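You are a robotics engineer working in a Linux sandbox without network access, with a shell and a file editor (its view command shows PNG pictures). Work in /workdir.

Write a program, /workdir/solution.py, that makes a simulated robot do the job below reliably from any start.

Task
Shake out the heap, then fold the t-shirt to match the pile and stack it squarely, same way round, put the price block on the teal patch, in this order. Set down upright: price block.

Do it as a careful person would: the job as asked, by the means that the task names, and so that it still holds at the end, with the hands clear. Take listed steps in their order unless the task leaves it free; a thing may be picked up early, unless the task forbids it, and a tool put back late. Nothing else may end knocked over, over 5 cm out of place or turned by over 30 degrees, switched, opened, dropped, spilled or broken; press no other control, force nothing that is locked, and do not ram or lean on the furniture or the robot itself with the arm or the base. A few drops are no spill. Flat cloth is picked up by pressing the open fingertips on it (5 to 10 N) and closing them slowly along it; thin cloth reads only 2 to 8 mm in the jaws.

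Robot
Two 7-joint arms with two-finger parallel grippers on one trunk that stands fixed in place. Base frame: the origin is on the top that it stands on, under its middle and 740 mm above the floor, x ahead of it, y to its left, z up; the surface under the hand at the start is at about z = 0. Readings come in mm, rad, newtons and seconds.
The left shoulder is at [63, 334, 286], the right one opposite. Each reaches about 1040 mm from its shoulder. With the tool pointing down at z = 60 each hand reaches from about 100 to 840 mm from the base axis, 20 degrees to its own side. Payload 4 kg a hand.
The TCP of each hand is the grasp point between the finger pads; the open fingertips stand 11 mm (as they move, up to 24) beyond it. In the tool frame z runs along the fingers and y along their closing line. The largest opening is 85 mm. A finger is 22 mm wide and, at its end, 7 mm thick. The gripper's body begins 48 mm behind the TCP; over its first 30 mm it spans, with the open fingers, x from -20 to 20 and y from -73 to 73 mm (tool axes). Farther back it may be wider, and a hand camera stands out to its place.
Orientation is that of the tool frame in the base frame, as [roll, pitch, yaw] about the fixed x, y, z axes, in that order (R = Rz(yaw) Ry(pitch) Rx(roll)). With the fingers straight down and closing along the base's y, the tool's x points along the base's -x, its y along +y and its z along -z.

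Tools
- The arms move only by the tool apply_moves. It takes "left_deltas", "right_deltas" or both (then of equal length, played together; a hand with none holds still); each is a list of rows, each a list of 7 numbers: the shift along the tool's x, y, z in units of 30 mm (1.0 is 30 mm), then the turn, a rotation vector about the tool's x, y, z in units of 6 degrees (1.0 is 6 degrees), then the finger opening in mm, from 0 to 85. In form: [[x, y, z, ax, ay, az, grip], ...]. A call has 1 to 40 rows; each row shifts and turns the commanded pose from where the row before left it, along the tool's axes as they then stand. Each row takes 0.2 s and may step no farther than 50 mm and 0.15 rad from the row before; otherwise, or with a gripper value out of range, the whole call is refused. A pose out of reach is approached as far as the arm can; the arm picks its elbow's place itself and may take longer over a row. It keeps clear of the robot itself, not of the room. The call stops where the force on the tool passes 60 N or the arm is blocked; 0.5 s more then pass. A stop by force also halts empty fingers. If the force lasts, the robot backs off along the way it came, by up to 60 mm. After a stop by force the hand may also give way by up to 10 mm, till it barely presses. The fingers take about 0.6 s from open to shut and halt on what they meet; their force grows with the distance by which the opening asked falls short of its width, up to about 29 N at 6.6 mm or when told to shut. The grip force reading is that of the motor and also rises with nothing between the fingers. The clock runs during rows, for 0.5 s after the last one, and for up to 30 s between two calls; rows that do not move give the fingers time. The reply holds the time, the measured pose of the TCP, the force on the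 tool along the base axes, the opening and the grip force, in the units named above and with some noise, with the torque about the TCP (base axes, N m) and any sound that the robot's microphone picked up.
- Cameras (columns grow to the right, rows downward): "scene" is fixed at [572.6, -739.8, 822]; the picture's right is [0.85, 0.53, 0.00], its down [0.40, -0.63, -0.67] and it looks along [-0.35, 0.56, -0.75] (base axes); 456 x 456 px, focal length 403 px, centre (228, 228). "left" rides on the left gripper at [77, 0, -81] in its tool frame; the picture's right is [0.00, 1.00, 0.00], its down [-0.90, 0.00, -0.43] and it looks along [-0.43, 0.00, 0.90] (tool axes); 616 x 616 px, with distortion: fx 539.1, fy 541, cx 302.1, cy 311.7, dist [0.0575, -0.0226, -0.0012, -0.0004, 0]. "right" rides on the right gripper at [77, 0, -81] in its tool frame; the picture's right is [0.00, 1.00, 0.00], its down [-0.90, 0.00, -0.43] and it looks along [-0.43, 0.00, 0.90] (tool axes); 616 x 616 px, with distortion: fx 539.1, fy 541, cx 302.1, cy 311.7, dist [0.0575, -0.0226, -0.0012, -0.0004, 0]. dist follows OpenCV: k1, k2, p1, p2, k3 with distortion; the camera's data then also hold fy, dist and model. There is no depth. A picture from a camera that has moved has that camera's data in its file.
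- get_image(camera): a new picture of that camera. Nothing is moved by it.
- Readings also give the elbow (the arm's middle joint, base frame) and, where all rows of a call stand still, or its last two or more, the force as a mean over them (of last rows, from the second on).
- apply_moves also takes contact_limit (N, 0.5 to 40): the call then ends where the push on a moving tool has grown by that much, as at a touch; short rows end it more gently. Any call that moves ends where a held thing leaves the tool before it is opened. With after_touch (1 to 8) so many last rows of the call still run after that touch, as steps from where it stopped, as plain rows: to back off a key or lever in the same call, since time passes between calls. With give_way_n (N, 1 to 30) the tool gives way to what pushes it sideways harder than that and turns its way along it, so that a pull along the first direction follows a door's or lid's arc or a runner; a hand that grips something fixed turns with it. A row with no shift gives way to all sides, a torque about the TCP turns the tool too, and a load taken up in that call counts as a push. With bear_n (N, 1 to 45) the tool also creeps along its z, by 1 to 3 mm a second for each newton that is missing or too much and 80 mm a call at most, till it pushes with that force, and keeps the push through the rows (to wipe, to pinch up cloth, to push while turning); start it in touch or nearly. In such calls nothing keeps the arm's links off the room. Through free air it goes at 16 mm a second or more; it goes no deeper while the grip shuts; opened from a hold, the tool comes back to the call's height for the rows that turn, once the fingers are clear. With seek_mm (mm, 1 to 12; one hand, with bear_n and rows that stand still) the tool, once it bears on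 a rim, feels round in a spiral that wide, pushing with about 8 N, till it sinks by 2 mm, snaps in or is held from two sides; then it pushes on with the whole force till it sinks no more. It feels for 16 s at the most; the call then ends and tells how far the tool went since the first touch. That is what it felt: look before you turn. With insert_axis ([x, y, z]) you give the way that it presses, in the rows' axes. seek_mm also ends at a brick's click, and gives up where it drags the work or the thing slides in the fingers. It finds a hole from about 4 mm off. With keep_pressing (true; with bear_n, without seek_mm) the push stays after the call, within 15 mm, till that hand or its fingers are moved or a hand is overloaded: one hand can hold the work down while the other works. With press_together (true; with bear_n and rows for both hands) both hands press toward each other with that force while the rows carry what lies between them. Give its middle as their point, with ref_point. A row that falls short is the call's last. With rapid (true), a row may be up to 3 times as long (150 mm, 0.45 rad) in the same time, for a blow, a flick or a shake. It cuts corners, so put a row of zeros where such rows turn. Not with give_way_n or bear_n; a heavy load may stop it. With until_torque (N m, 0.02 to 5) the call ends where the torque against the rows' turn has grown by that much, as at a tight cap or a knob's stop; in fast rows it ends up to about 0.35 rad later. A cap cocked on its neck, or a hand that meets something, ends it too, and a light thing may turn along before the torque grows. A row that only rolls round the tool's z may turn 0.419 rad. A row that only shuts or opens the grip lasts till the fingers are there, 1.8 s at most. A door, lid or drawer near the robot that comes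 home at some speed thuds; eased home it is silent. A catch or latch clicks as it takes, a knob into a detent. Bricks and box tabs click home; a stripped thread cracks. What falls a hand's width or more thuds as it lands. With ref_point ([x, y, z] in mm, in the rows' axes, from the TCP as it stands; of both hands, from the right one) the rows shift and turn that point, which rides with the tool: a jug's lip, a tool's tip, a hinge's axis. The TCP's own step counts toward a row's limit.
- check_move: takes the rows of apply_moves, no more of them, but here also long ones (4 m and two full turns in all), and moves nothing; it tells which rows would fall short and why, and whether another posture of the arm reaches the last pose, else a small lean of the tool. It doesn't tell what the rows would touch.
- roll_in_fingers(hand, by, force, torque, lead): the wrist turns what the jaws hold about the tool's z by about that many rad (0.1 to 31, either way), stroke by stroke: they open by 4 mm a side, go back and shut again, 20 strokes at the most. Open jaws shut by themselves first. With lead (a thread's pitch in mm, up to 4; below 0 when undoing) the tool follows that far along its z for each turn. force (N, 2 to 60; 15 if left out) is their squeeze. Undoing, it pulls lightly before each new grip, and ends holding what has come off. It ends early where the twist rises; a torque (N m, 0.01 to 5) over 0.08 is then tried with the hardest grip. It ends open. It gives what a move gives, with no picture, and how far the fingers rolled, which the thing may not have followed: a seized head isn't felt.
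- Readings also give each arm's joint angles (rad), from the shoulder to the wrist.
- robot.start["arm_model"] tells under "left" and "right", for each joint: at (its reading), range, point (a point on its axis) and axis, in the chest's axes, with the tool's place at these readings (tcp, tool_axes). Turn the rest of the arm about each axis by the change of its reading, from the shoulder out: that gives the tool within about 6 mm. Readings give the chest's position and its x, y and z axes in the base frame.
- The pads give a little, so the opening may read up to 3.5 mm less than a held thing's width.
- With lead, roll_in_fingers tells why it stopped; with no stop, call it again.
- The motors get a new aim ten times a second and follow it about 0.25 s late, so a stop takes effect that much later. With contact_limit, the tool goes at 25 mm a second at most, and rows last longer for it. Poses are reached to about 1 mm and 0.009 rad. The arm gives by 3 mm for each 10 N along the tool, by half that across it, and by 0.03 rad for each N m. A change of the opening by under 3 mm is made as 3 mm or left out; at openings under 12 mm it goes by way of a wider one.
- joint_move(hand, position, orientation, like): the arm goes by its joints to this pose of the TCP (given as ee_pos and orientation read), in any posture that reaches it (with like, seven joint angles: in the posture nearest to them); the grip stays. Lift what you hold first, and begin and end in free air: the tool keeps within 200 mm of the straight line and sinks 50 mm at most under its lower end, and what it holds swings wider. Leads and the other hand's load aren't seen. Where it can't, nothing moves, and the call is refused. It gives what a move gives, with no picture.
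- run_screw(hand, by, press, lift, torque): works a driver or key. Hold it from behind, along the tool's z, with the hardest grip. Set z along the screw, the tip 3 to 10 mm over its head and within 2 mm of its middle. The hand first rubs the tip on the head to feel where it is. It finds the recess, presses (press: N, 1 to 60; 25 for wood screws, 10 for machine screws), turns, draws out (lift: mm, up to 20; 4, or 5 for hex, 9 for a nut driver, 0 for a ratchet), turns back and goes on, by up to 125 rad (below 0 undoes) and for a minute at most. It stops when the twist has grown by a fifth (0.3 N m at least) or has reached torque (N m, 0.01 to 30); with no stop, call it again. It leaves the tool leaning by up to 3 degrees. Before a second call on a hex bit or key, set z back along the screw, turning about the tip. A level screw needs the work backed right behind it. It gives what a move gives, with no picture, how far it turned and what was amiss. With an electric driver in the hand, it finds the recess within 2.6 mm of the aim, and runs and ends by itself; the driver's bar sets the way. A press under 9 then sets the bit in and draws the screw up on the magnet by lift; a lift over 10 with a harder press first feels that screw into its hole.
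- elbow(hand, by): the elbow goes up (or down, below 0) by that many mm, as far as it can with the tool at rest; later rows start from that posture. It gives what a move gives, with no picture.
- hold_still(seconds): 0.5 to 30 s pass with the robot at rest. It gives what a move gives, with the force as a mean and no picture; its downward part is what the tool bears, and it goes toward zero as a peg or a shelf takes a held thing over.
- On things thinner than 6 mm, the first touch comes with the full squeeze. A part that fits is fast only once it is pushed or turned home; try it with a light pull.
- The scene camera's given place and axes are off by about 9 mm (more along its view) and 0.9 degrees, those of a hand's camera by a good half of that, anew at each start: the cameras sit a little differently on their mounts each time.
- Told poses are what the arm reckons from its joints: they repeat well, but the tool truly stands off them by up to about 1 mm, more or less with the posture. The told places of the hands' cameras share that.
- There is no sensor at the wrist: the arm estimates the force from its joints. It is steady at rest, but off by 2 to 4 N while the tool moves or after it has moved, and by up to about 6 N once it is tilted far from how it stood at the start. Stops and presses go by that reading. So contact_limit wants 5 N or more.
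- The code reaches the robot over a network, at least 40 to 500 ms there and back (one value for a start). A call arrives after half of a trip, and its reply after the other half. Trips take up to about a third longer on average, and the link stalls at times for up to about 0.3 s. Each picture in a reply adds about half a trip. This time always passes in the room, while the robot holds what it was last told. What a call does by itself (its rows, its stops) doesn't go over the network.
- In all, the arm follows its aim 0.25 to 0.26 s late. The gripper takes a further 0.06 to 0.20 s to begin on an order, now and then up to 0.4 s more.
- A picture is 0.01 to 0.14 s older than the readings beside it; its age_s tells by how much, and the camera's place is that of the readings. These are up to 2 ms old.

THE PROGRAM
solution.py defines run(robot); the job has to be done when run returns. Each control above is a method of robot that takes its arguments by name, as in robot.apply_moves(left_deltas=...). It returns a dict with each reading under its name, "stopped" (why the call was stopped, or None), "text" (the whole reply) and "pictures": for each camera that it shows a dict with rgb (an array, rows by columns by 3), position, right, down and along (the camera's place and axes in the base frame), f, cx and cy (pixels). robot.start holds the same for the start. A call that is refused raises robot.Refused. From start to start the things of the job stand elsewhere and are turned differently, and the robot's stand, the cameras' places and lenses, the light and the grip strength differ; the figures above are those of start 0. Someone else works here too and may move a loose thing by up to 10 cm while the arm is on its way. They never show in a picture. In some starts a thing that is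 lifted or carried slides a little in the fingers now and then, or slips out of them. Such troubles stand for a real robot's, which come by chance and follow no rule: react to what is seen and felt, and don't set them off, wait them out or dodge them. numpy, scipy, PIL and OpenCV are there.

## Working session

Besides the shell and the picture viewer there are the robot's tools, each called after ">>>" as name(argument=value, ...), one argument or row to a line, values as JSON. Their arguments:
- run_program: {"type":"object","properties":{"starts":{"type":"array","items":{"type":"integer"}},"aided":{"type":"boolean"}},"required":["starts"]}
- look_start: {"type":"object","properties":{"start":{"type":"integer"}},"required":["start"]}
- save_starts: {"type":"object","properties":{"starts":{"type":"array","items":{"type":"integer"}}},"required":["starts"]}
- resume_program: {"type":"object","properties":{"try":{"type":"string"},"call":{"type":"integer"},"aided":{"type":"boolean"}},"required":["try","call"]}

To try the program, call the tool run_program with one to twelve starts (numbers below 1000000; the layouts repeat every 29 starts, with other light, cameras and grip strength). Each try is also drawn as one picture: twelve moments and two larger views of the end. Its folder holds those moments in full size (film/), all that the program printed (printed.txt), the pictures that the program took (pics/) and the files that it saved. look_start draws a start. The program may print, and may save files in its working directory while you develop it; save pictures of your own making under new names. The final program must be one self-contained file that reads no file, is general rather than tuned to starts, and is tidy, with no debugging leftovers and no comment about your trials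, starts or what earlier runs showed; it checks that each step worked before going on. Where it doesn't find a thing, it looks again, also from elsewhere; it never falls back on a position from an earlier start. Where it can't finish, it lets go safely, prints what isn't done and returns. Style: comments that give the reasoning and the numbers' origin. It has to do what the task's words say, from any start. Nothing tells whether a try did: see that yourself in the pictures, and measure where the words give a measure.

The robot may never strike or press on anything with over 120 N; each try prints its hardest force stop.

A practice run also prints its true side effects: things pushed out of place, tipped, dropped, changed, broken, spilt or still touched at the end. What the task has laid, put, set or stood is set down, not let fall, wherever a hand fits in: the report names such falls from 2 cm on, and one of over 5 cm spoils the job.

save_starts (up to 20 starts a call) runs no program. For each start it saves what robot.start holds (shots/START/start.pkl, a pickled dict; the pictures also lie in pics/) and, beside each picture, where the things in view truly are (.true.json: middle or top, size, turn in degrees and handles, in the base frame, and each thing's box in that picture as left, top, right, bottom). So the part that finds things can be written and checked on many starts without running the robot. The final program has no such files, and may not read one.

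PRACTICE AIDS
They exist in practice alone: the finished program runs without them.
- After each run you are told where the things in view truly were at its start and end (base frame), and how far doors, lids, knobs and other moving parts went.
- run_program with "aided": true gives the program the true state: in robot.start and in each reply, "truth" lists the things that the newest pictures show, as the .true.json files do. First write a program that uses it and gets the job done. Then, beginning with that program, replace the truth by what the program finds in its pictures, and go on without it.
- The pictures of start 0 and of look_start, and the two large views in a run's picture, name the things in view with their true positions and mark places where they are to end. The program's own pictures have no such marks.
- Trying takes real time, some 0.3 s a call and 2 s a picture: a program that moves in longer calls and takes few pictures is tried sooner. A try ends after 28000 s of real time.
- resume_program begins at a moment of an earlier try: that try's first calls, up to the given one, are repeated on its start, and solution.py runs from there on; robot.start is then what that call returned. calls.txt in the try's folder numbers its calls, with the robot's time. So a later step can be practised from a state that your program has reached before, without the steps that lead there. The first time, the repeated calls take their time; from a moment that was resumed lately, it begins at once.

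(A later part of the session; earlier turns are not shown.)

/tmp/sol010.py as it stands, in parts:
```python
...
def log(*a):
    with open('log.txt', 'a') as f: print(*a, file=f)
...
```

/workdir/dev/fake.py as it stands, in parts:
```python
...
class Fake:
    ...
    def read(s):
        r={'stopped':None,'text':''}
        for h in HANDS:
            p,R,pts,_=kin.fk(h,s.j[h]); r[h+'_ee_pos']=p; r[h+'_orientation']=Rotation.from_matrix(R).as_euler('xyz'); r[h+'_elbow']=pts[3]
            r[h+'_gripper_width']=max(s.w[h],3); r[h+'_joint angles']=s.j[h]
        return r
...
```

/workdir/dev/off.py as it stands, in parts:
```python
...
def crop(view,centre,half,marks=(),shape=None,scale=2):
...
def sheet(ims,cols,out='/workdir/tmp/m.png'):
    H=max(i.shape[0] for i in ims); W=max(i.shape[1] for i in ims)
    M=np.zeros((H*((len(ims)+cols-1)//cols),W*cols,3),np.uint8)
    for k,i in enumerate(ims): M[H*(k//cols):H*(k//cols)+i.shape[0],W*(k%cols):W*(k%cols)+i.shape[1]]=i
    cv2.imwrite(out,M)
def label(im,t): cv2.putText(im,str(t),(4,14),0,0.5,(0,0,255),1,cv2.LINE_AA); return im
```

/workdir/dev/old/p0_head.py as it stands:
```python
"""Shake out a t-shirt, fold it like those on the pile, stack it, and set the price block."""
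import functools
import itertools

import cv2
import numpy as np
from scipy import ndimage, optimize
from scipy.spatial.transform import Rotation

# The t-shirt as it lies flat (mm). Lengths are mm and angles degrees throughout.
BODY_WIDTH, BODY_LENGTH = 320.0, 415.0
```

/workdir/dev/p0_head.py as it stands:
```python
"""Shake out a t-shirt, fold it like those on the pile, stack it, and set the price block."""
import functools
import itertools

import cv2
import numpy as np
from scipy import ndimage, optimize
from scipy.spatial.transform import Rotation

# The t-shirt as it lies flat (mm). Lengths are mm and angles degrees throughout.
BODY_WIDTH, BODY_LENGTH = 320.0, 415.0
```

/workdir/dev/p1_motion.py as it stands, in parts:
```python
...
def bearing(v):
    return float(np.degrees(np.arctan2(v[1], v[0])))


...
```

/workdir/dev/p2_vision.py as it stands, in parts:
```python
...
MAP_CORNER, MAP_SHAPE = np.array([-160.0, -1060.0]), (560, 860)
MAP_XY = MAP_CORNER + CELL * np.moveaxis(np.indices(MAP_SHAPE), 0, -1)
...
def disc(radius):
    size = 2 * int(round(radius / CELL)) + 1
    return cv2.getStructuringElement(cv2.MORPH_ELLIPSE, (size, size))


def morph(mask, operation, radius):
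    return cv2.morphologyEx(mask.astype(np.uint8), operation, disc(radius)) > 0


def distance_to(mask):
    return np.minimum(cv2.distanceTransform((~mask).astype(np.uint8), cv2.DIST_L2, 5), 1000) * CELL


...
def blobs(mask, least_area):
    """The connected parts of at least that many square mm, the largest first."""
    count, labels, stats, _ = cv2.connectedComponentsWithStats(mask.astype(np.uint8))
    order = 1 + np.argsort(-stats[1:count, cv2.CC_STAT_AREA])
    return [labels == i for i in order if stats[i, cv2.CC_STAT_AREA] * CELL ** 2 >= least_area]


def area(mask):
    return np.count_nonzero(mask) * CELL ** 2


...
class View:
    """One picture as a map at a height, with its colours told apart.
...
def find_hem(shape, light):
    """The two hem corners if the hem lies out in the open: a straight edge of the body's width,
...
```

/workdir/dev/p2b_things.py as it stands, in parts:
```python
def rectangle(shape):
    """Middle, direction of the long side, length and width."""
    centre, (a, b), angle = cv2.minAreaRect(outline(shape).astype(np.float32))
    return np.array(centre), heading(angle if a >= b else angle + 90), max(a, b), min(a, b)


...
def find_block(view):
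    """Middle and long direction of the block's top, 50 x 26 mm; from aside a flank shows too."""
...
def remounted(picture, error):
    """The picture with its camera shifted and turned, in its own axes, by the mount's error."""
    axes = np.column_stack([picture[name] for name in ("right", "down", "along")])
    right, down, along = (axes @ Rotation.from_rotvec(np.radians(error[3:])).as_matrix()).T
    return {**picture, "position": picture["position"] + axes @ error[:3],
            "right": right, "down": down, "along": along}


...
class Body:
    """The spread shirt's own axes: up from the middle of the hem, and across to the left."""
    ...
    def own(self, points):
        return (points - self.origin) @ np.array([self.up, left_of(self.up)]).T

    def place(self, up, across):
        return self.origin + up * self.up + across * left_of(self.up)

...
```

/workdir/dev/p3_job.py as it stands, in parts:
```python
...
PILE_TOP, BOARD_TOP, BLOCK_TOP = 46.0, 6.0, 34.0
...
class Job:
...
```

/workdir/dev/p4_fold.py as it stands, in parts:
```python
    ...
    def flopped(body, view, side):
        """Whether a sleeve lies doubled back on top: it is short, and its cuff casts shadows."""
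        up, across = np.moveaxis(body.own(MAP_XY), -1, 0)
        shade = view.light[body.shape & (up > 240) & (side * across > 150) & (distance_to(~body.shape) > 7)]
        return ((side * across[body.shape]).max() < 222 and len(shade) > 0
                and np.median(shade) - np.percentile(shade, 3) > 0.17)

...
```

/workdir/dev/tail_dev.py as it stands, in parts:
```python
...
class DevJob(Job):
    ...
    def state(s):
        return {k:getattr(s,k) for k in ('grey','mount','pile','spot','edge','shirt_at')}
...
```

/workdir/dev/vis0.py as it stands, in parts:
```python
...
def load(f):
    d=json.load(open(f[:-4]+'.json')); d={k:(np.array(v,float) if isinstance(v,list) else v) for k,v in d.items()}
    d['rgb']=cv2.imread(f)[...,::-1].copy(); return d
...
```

View /workdir/tmp/m.png

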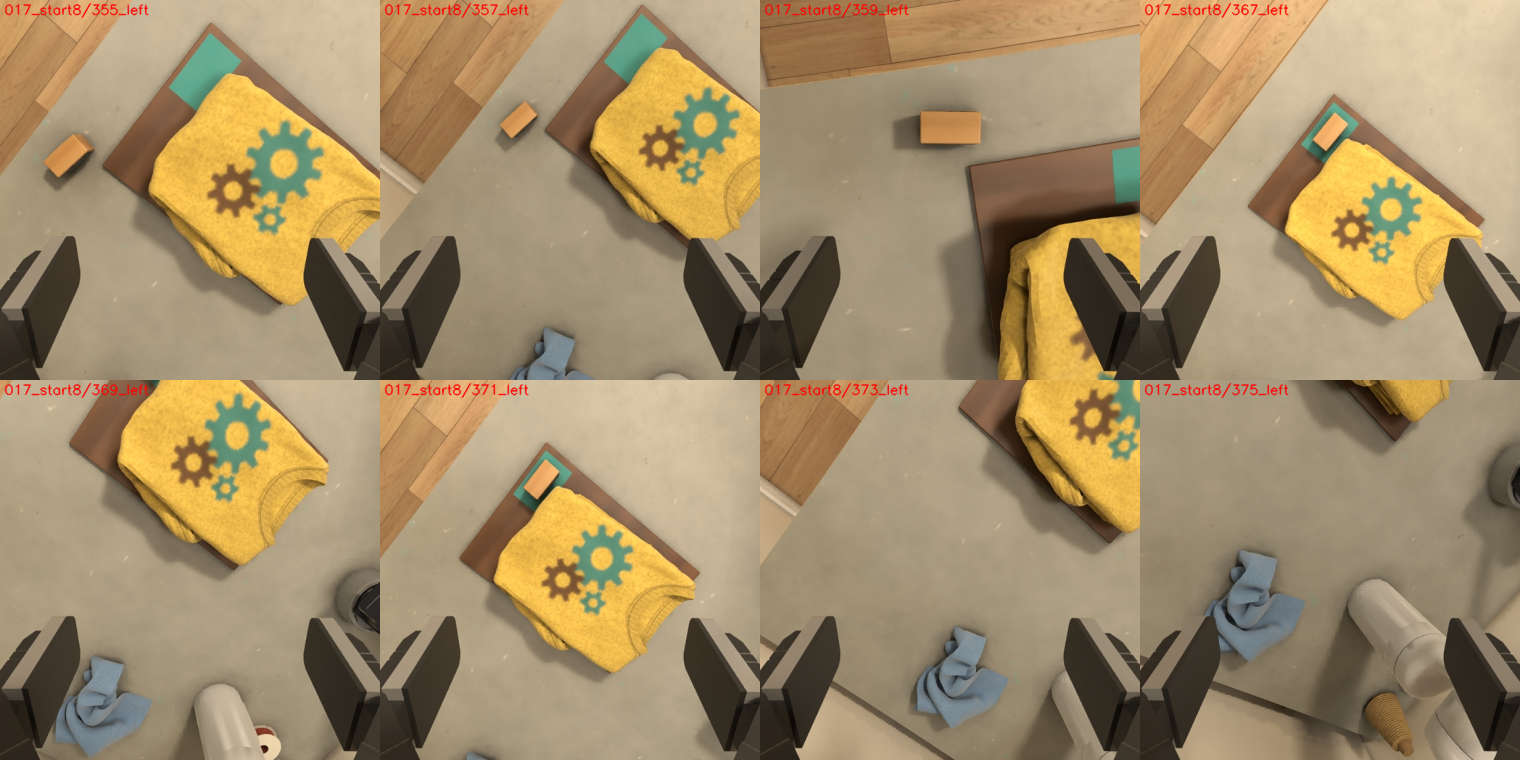

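```bash
cd /workdir; cat dev/vis0.py | head -20; cat > tmp/a.py <<'E'
exec(open('/workdir/dev/off.py').read())
import pickle
I=lambda v:[int(round(float(x))) for x in v]
ims=[]
for s in [8,0,3,4,5,7,10,14,24,1,2,21]:
    st=pickle.load(open(f'runs/017_start{s}/state.pkl','rb'))
    fs=sorted(glob.glob(f'runs/017_start{s}/pics/*left.png'))
    fs=fs[-10:-4] if s==8 else fs[-4:] if s not in(1,2,21) else fs[-7:-6]
    for f in fs:
        pic=load(f); v=View(remounted(pic,st['mount']['left']),st['grey']['left'],BLOCK_TOP)
        b=find_block(v); out=[]
        for shape in blobs(morph(v.orange,cv2.MORPH_OPEN,4),800):
            c,al,L,W=rectangle(shape)
            if np.linalg.norm(c-st['pile'][0])<320 and L<120:
                logs=np.log(v.rgb+4); col=np.median((logs[...,:2]-logs[...,1:]-v.grey)[shape],0)
                out.append((I(c),I([L,W]),round(area(shape)/L/W,2),np.round(col,2).tolist()))
        print(s,f[-12:],None if b is None else I(b[0]),out)
        if s==8:
            im=crop(v,st['pile'][0]+[160,30],130,scale=2); v2=View.__new__(View); v2.rgb=np.dstack([v.orange*255,v.yellow*128,v.teal*255]); ims+=[im,crop(v2,st['pile'][0]+[160,30],130,scale=2)]
sheet(ims,6)
E
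python3 tmp/a.py
```

```text
import numpy as np, cv2
def project(pic,P):
    P=np.asarray(P,float)-pic['position']
    z=P@pic['along']; zz=np.maximum(z,1e-3); x=P@pic['right']/zz; y=P@pic['down']/zz
    if 'dist' in pic:
        k1,k2,p1,p2,_=pic['dist']; r2=np.minimum(x*x+y*y,1.2); d=1+k1*r2+k2*r2*r2
        x,y=x*d+2*p1*x*y+p2*(r2+2*x*x),y*d+p1*(r2+2*y*y)+2*p2*x*y
    return np.stack([pic['cx']+pic['f']*x,pic['cy']+pic.get('fy',pic['f'])*y],-1)
def ortho(pic,x0,x1,y0,y1,s,z=0):
    X,Y=np.meshgrid(np.arange(x0,x1,s),np.arange(y0,y1,s),indexing='ij')
    uv=project(pic,np.stack([X,Y,np.full_like(X,z,dtype=float)],-1)).astype(np.float32)
    return cv2.remap(pic['rgb'],uv[...,0],uv[...,1],cv2.INTER_LINEAR)
import json,glob
def load(f):
    d=json.load(open(f[:-4]+'.json')); d={k:(np.array(v,float) if isinstance(v,list) else v) for k,v in d.items()}
    d['rgb']=cv2.imread(f)[...,::-1].copy(); return d
def grid(im,x0,y0,s,step=50):
    im=im.copy()
    for y in range(int(np.ceil(y0/step)*step),int(y0+im.shape[1]*s),step):
        im[::6,int((y-y0)/s)]=(0,0,255); cv2.putText(im,str(y),(int((y-y0)/s)+1,10),0,0.33,(0,0,255))
8 355_left.png [567, 124] [([567, 124], [56, 26], np.float64(0.96), [0.25999999046325684, 0.3799999952316284])]
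8 357_left.png [568, 126] [([568, 126], [49, 25], np.float64(0.93), [0.23999999463558197, 0.3499999940395355])]
8 359_left.png [569, 129] [([454, 95], [96, 43], np.float64(0.44), [0.3400000035762787, 0.4000000059604645]), ([569, 129], [49, 26], np.float64(0.96), [0.25, 0.3499999940395355])]
8 367_left.png None []
8 369_left.png None []
8 371_left.png None [([507, -58], [44, 18], np.float64(1.05), [0.23999999463558197, 0.3100000023841858])]
0 305_left.png [568, 194] [([568, 194], [49, 26], np.float64(0.98), [0.25, 0.3499999940395355])]
0 313_left.png None []
0 315_left.png [499, 65] [([499, 65], [46, 22], np.float64(0.9), [0.23000000417232513, 0.3199999928474426])]
0 317_left.png [498, 64] [([498, 64], [48, 24], np.float64(1.07), [0.25, 0.33000001311302185])]
3 285_left.png [560, 93] [([560, 93], [46, 24], np.float64(1.03), [0.23999999463558197, 0.33000001311302185])]
3 287_left.png [561, 94] [([561, 94], [48, 26], np.float64(0.96), [0.25, 0.3499999940395355])]
3 295_left.png [497, -65] [([497, -65], [47, 22], np.float64(0.95), [0.23000000417232513, 0.3100000023841858])]
3 297_left.png [497, -64] [([497, -64], [48, 26], np.float64(0.99), [0.23999999463558197, 0.33000001311302185])]
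4 325_left.png [571, 112] [([391, 119], [78, 17], np.float64(0.84), [0.3199999928474426, 0.3400000035762787]), ([571, 112], [48, 22], np.float64(1.01), [0.23999999463558197, 0.33000001311302185])]
4 327_left.png [568, 112] [([568, 112], [48, 24], np.float64(1.0), [0.25, 0.3700000047683716])]
4 335_left.png [496, -39] [([496, -39], [46, 20], np.float64(0.89), [0.23999999463558197, 0.3100000023841858])]
4 337_left.png [491, -38] [([491, -38], [50, 26], np.float64(0.99), [0.25999999046325684, 0.3700000047683716])]
5 189_left.png [567, 214] [([567, 214], [48, 25], np.float64(0.92), [0.23999999463558197, 0.3199999928474426]), ([398, 181], [44, 40], np.float64(0.49), [0.25999999046325684, 0.49000000953674316])]
5 191_left.png [567, 214] [([567, 214], [48, 25], np.float64(0.98), [0.25, 0.3499999940395355])]
5 200_left.png [497, 89] [([497, 89], [46, 22], np.float64(1.01), [0.23999999463558197, 0.3199999928474426]), ([398, 183], [48, 42], np.float64(0.48), [0.25999999046325684, 0.49000000953674316])]
5 202_left.png [496, 90] [([496, 90], [49, 26], np.float64(0.98), [0.25, 0.3499999940395355])]
7 295_left.png [560, 217] [([560, 217], [46, 24], np.float64(1.0), [0.23999999463558197, 0.3400000035762787])]
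7 297_left.png [560, 216] [([560, 216], [48, 24], np.float64(1.04), [0.25999999046325684, 0.36000001430511475])]
7 305_left.png [487, 47] [([487, 47], [46, 21], np.float64(0.9), [0.23999999463558197, 0.3100000023841858])]
7 307_left.png [485, 49] [([485, 49], [50, 27], np.float64(0.99), [0.25999999046325684, 0.3499999940395355])]
10 177_left.png [255, 409] [([255, 409], [48, 25], np.float64(0.97), [0.23999999463558197, 0.33000001311302185])]
10 179_left.png [257, 403] [([257, 403], [57, 25], np.float64(0.99), [0.27000001072883606, 0.4099999964237213])]
10 188_left.png [325, 237] [([325, 237], [54, 25], np.float64(0.96), [0.23999999463558197, 0.3400000035762787])]
10 190_left.png [323, 237] [([323, 237], [51, 26], np.float64(0.98), [0.25999999046325684, 0.3799999952316284])]
14 278_left.png [443, 137] [([443, 137], [55, 24], np.float64(0.97), [0.25, 0.36000001430511475])]
14 280_left.png [443, 142] [([443, 142], [49, 25], np.float64(1.0), [0.25999999046325684, 0.3700000047683716]), ([373, 62], [57, 22], np.float64(0.7), [0.3499999940395355, 0.4099999964237213])]
14 288_left.png [401, -101] [([401, -101], [46, 22], np.float64(0.96), [0.23999999463558197, 0.3199999928474426])]
14 290_left.png [400, -101] [([400, -101], [50, 28], np.float64(0.93), [0.25, 0.3499999940395355])]
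24 313_left.png [562, 283] [([562, 283], [46, 24], np.float64(1.07), [0.23999999463558197, 0.33000001311302185])]
24 315_left.png [562, 283] [([562, 283], [46, 24], np.float64(1.07), [0.25, 0.3499999940395355])]
24 323_left.png [497, 174] [([497, 174], [48, 22], np.float64(0.98), [0.23000000417232513, 0.3199999928474426])]
24 325_left.png [495, 174] [([495, 174], [48, 26], np.float64(1.03), [0.23999999463558197, 0.3400000035762787])]
1 298_left.png [455, 126] [([455, 126], [62, 27], np.float64(0.93), [0.25999999046325684, 0.38999998569488525])]
2 382_left.png [544, 133] [([544, 133], [58, 26], np.float64(0.97), [0.27000001072883606, 0.41999998688697815]), ([455, 17], [45, 38], np.float64(0.55), [0.25999999046325684, 0.33000001311302185])]
21 329_left.png [468, 121] [([468, 121], [54, 26], np.float64(0.96), [0.25999999046325684, 0.3700000047683716])]
```

View /workdir/tmp/m.png

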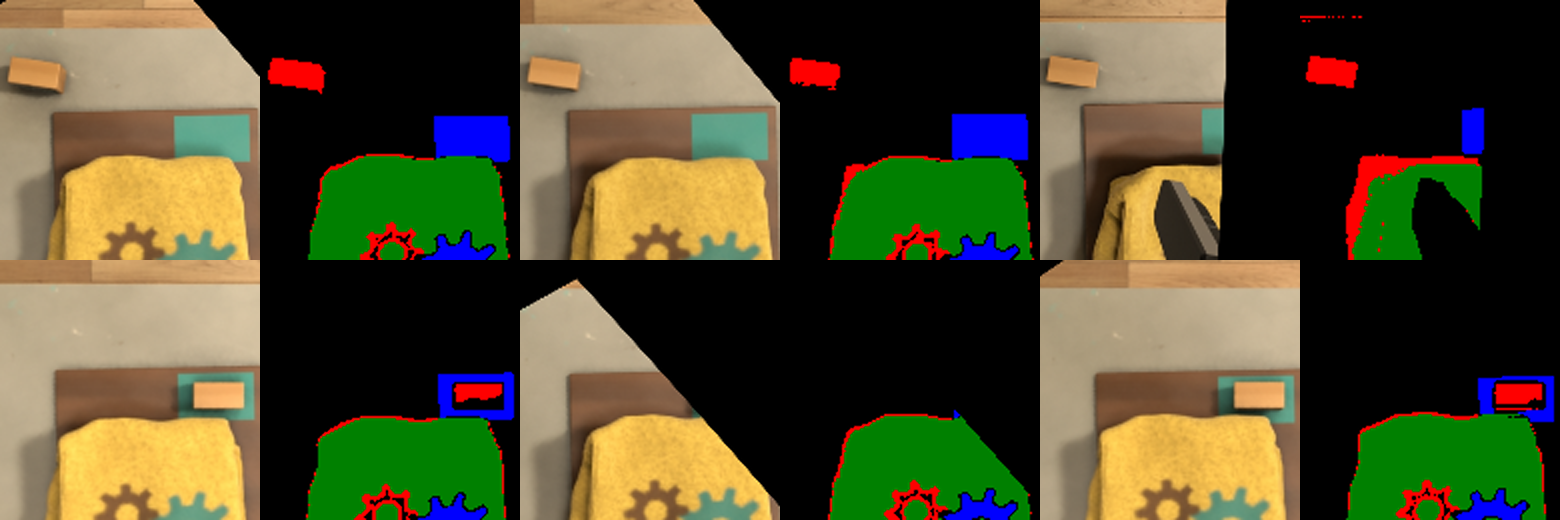

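```bash
cd /workdir; cat > tmp/a.py <<'E'
exec(open('/workdir/dev/off.py').read())
import pickle,re
I=lambda v:[int(round(float(x))) for x in v]
ims=[]
def get(d,k):
    t=pickle.load(open(f'{d}/v{k:02d}.pkl','rb')); v=View(t[0],t[1]); sh=np.unpackbits(t[2])[:MAP_SHAPE[0]*MAP_SHAPE[1]].reshape(MAP_SHAPE)>0; return v,sh
for d in sorted(glob.glob('runs/01[67]_start*')):
    k=0; ks=[]
    for l in open(d+'/log.txt'):
        m=re.match(r'   == v(\d+)',l)
        if m: k=int(m[1])
        if 'call<brush_out' in l and k not in ks: ks.append(k)
    for k in ks:
        v,sh=get(d,k); hem=find_hem(sh,v.light)
        if hem is None:
            c=MAP_XY[sh]; y=c[c[:,0]<c[:,0].min()+100][:,1].mean(); hem=np.array([c[:,0].min(),y+100]),np.array([c[:,0].min(),y-100])
        b=Body(sh,*hem); v2,sh2=get(d,k+1); b2=Body(sh2,b.place(0,100),b.place(0,-100))
        for side in (1,-1):
            if Job.flopped(b,v,side):
                up,ac=np.moveaxis(b.own(MAP_XY),-1,0); shade=v.light[sh&(up>240)&(side*ac>150)&(distance_to(~sh)>7)]
                r0=(side*ac[sh]).max(); up2,ac2=np.moveaxis(b2.own(MAP_XY),-1,0); r1=(side*ac2[sh2]).max()
                drag=bearing(b2.up)-bearing(b.up)
                im=crop(v,b.place(320,side*170),90,scale=1.6)
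                label(im,f'{d[6:8]}/{d[14:]}/{k} {r0:.0f}>{r1:.0f}'); cv2.putText(im,f'{np.median(shade)-np.percentile(shade,3):.2f} d{drag:.0f}',(4,138),0,0.5,(255,0,0),1,cv2.LINE_AA); ims.append(im)
sheet(ims,10)
E
python3 tmp/a.py
```

```text
(no output)
```

View /workdir/tmp/m.png

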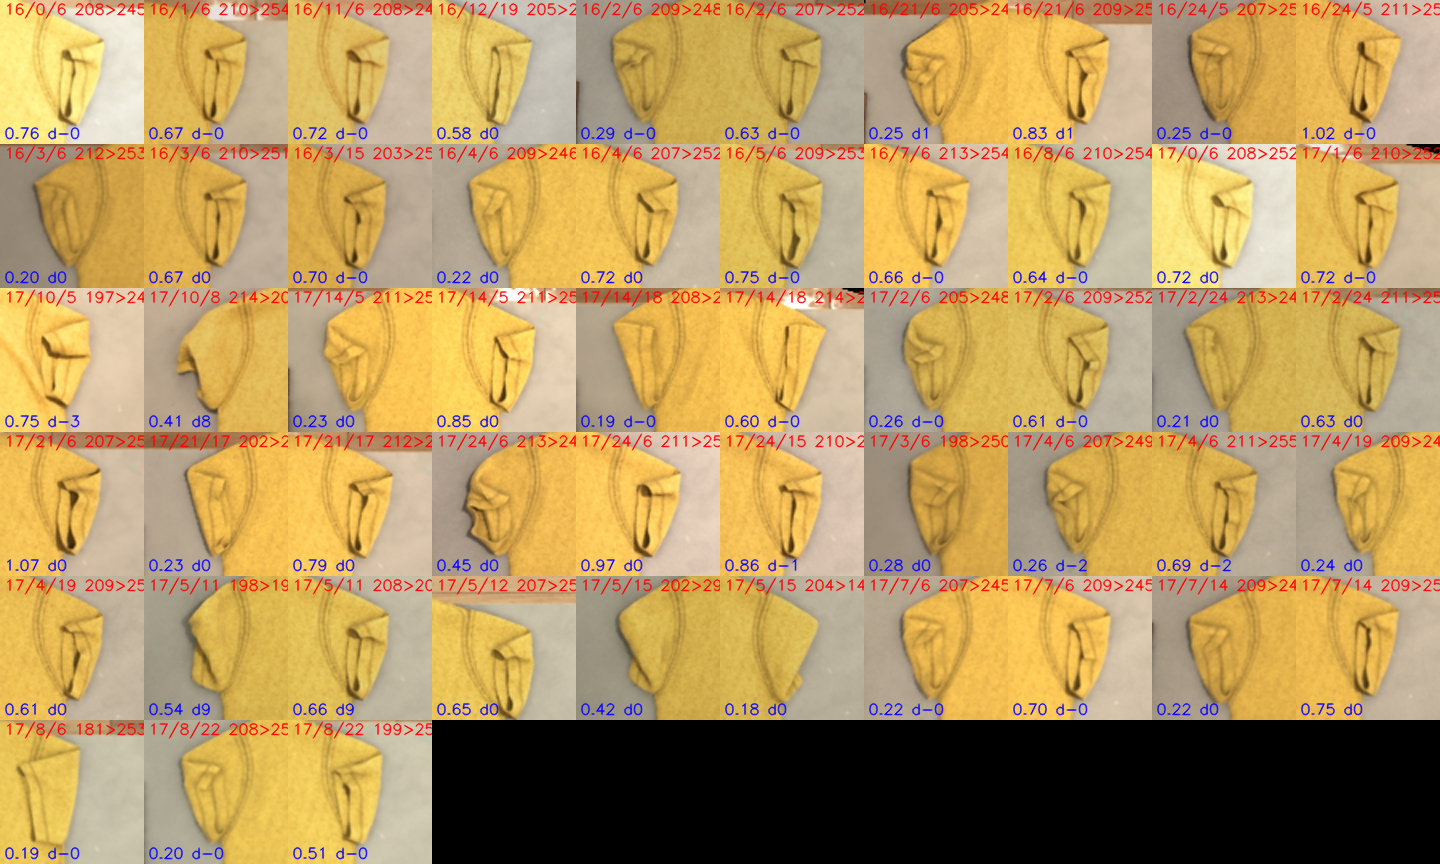

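```bash
cd /workdir; cat > tmp/a.py <<'E'
exec(open('/workdir/dev/off.py').read())
import pickle,re
I=lambda v:[int(round(float(x))) for x in v]
items=[]
def get(d,k):
    t=pickle.load(open(f'{d}/v{k:02d}.pkl','rb')); v=View(t[0],t[1]); sh=np.unpackbits(t[2])[:MAP_SHAPE[0]*MAP_SHAPE[1]].reshape(MAP_SHAPE)>0; return v,sh
for d in sorted(glob.glob('runs/01[567]_start*')):
    for k in [int(m) for m in re.findall(r'open v(\d+)',open(d+'/printed.txt').read())]:
        v,sh=get(d,k); hem=find_hem(sh,v.light)
        if hem is None:
            c=MAP_XY[sh]; y=c[c[:,0]<c[:,0].min()+100][:,1].mean(); hem=np.array([c[:,0].min(),y+100]),np.array([c[:,0].min(),y-100])
        b=Body(sh,*hem); up,ac=np.moveaxis(b.own(MAP_XY),-1,0); dist=distance_to(~sh)
        bh=cv2.morphologyEx(cv2.GaussianBlur(v.light,(0,0),0.7),cv2.MORPH_BLACKHAT,disc(8))
        for side in (1,-1):
            r0=(side*ac[sh]).max()
            if r0<232:
                reg=sh&(up>240)&(side*ac>r0-52)&(dist>17)
                f=np.percentile(bh[reg],75) if reg.any() else 0
                ref=np.percentile(bh[sh&(up>200)&(up<350)&(np.abs(ac)<90)],75)
                im=crop(v,b.place(320,side*170),80,scale=1.5)
                label(im,f'{d[6:8]}/{d[14:]}/{k} {r0:.0f}'); cv2.putText(im,f'{f:.3f} {f/ref:.1f} {"F" if Job.flopped(b,v,side) else ""}',(2,116),0,0.45,(255,0,0),1,cv2.LINE_AA); items.append((f,im))
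items.sort(key=lambda x:x[0]); print(len(items))
sheet([i for _,i in items[:78]],13)
E
python3 tmp/a.py
```

```text
60
```

View /workdir/tmp/m.png

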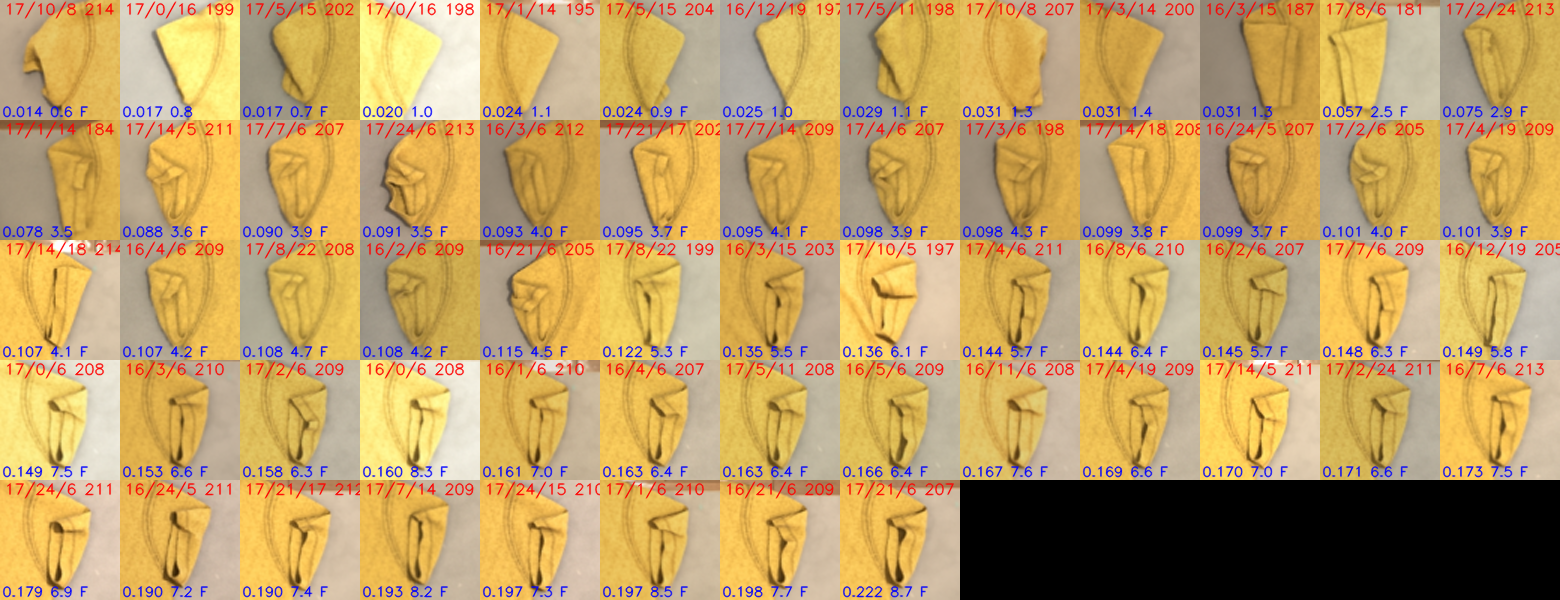

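```bash
cd /workdir; grep -B7 -A6 -m1 "TROUBLE" runs/017_start2/log.txt | grep -v "^ *\[\[" | cut -c1-190; grep -B7 -A2 -m1 "TROUBLE" runs/017_start8/log.txt | grep -v "^ *\[\[" | cut -c1-190; cat runs/01[567]_start*/log.txt | grep "== pinch {'left" | grep right | sed "s/[^-0-9 ]//g" | awk '{print $2, $1, $4,$5}' | sort -n | head -14
```

```text
#227 [4994s t=739.1] call<travel 1   L[431, 330, 330, 150, -6, 0] f[-1, -2, -1] w=85.1 e692 R[470, -396, 538, 165, 9, -3] f[-1, 2, 0] w=85.1 e694
#228 [4996s t=None] call<snap get_image {'camera': 'right'} 
   == v18 area 116872 at [403, -399] whole True
   == pinch {'left': ([480, -581], [85]), 'right': ([208, -573], [85])}
#229 [5003s t=745.3] call<travel 22   L[472, -565, 130, 116, 24, -57] f[0, -1, 0] w=35.6 e367 R[207, -575, 126, 172, 0, 0] f[1, 2, 0] w=36.0 e691
#230 [5006s t=747.0] call<pinch 6   L[472, -564, 126, 116, 22, -49] f[-1, -1, 0] w=35.6 e305 R[208, -574, 125, 172, 0, 0] f[-1, 2, 0] w=36.0 e691 left hand out of reach, approached as far as
   == TROUBLE the left hand fell short Traceback (most recent call last):
  File "solution.py", line 1015, in spread
    self.pinch({"left": left, "right": right}, 0.8 if hem else 0.25)
    ~~~~~~~~~~^^^^^^^^^^^^^^^^^^^^^^^^^^^^^^^^^^^^^^^^^^^^^^^^^^^^^^
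  File "solution.py", line 1369, in pinch
    return super().pinch(grips,*a,**k)
           ~~~~~~~~~~~~~^^^^^^^^^^^^^^
#180 [4006s t=537.3] call<release 31   L[248, -210, 127, 78, 0, 0] f[0, 0, 1] w=36.0 e584 R[246, -550, 130, 118, 0, 0] f[0, 1, 0] w=35.6 e694
#181 [4012s t=541.9] call<travel 15   L[427, 345, 330, 153, -6, 0] f[-2, -2, 0] w=85.2 e696 R[493, -377, 539, 165, 9, -3] f[0, 0, 1] w=85.2 e692
#182 [4014s t=None] call<snap get_image {'camera': 'right'} 
   == v13 area 111680 at [404, -364] whole True
   == pinch {'left': ([257, -550], [89]), 'right': ([525, -546], [89])}
#183 [4021s t=547.9] call<travel 20   L[258, -535, 129, 92, 0, -39] f[1, -3, 0] w=36.4 e437 R[524, -545, 125, 180, 0, 0] f[1, 1, 0] w=36.8 e617
   == TROUBLE the arms would meet Traceback (most recent call last):
  File "solution.py", line 1015, in spread
    self.pinch({"left": left, "right": right}, 0.8 if hem else 0.25)
-622 214 468 -656
-608 379 181 -660
-595 174 442 -577
-585 258 534 -555
-581 480 208 -573
-581 480 208 -575
-567 258 519 -542
-556 416 179 -637
-550 257 525 -546
-550 257 525 -546
-547 425 204 -688
-449 254 524 -406
-417 585 251 -550
-415 178 162 -519
```

```bash
cd /workdir; grep -l "left the tool\|leaves the tool\|slip" runs/*/log.txt | head; grep -h "TROUBLE" runs/01[3-7]*/log.txt | cut -c1-60 | sort | uniq -c | sort -rn; cat runs/01[4-7]*/log.txt | grep -o "stopped[^L]\{0,70\}" | sed 's/row [0-9]*//' | sort | uniq -c | sort -rn | head; ls runs/017_start8 | head -50 | tr '\n' ' '; head -5 runs/017_start8/calls.txt | cut -c1-200
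```

```text
runs/006_start0/log.txt
     76    == TROUBLE the shirt is not to be seen Traceback (most re
      3    == TROUBLE the shirt no longer lies open Traceback (most 
      3    == TROUBLE the left hand fell short Traceback (most recen
      3    == TROUBLE the fingers get no hold of the cloth Traceback
      2    == TROUBLE the left hand fell short
      2    == TROUBLE the arms would meet Traceback (most recent cal
      1    == TROUBLE the shirt is not folded in half Traceback (mos
      1    == TROUBLE the right hand holds no cloth Traceback (most 
      1    == TROUBLE the right hand fell short
      1    == TROUBLE the arms would meet
      9 stopped in  (left hand): the force on the tool changed by as much as wa
      5 stopped in  (left hand): the force on the tool changed by as much as was
calls.txt film film.png log.txt pics printed.txt s119_top1.png s124_top2.png s129_top3.png s137_top4.png s294_top5.png s299_top6.png s304_top7.png solution.py state.pkl top1.pkl top1.png top2.pkl top2.png top3.pkl top3.png top4.pkl top4.png top5.pkl top5.png top6.pkl top6.png top7.pkl top7.png v01.pkl v01.png v02.pkl v02.png v03.pkl v03.png v04.pkl v04.png v05.pkl v05.png v06.pkl v06.png v07.pkl v07.png v08.pkl v08.png v09.pkl v09.png v10.pkl v10.png v11.pkl 1 7.2 s joint_move
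2 7.3 s get_image
3 14.1 s joint_move
4 15.2 s apply_moves
5 15.2 s get_image
```

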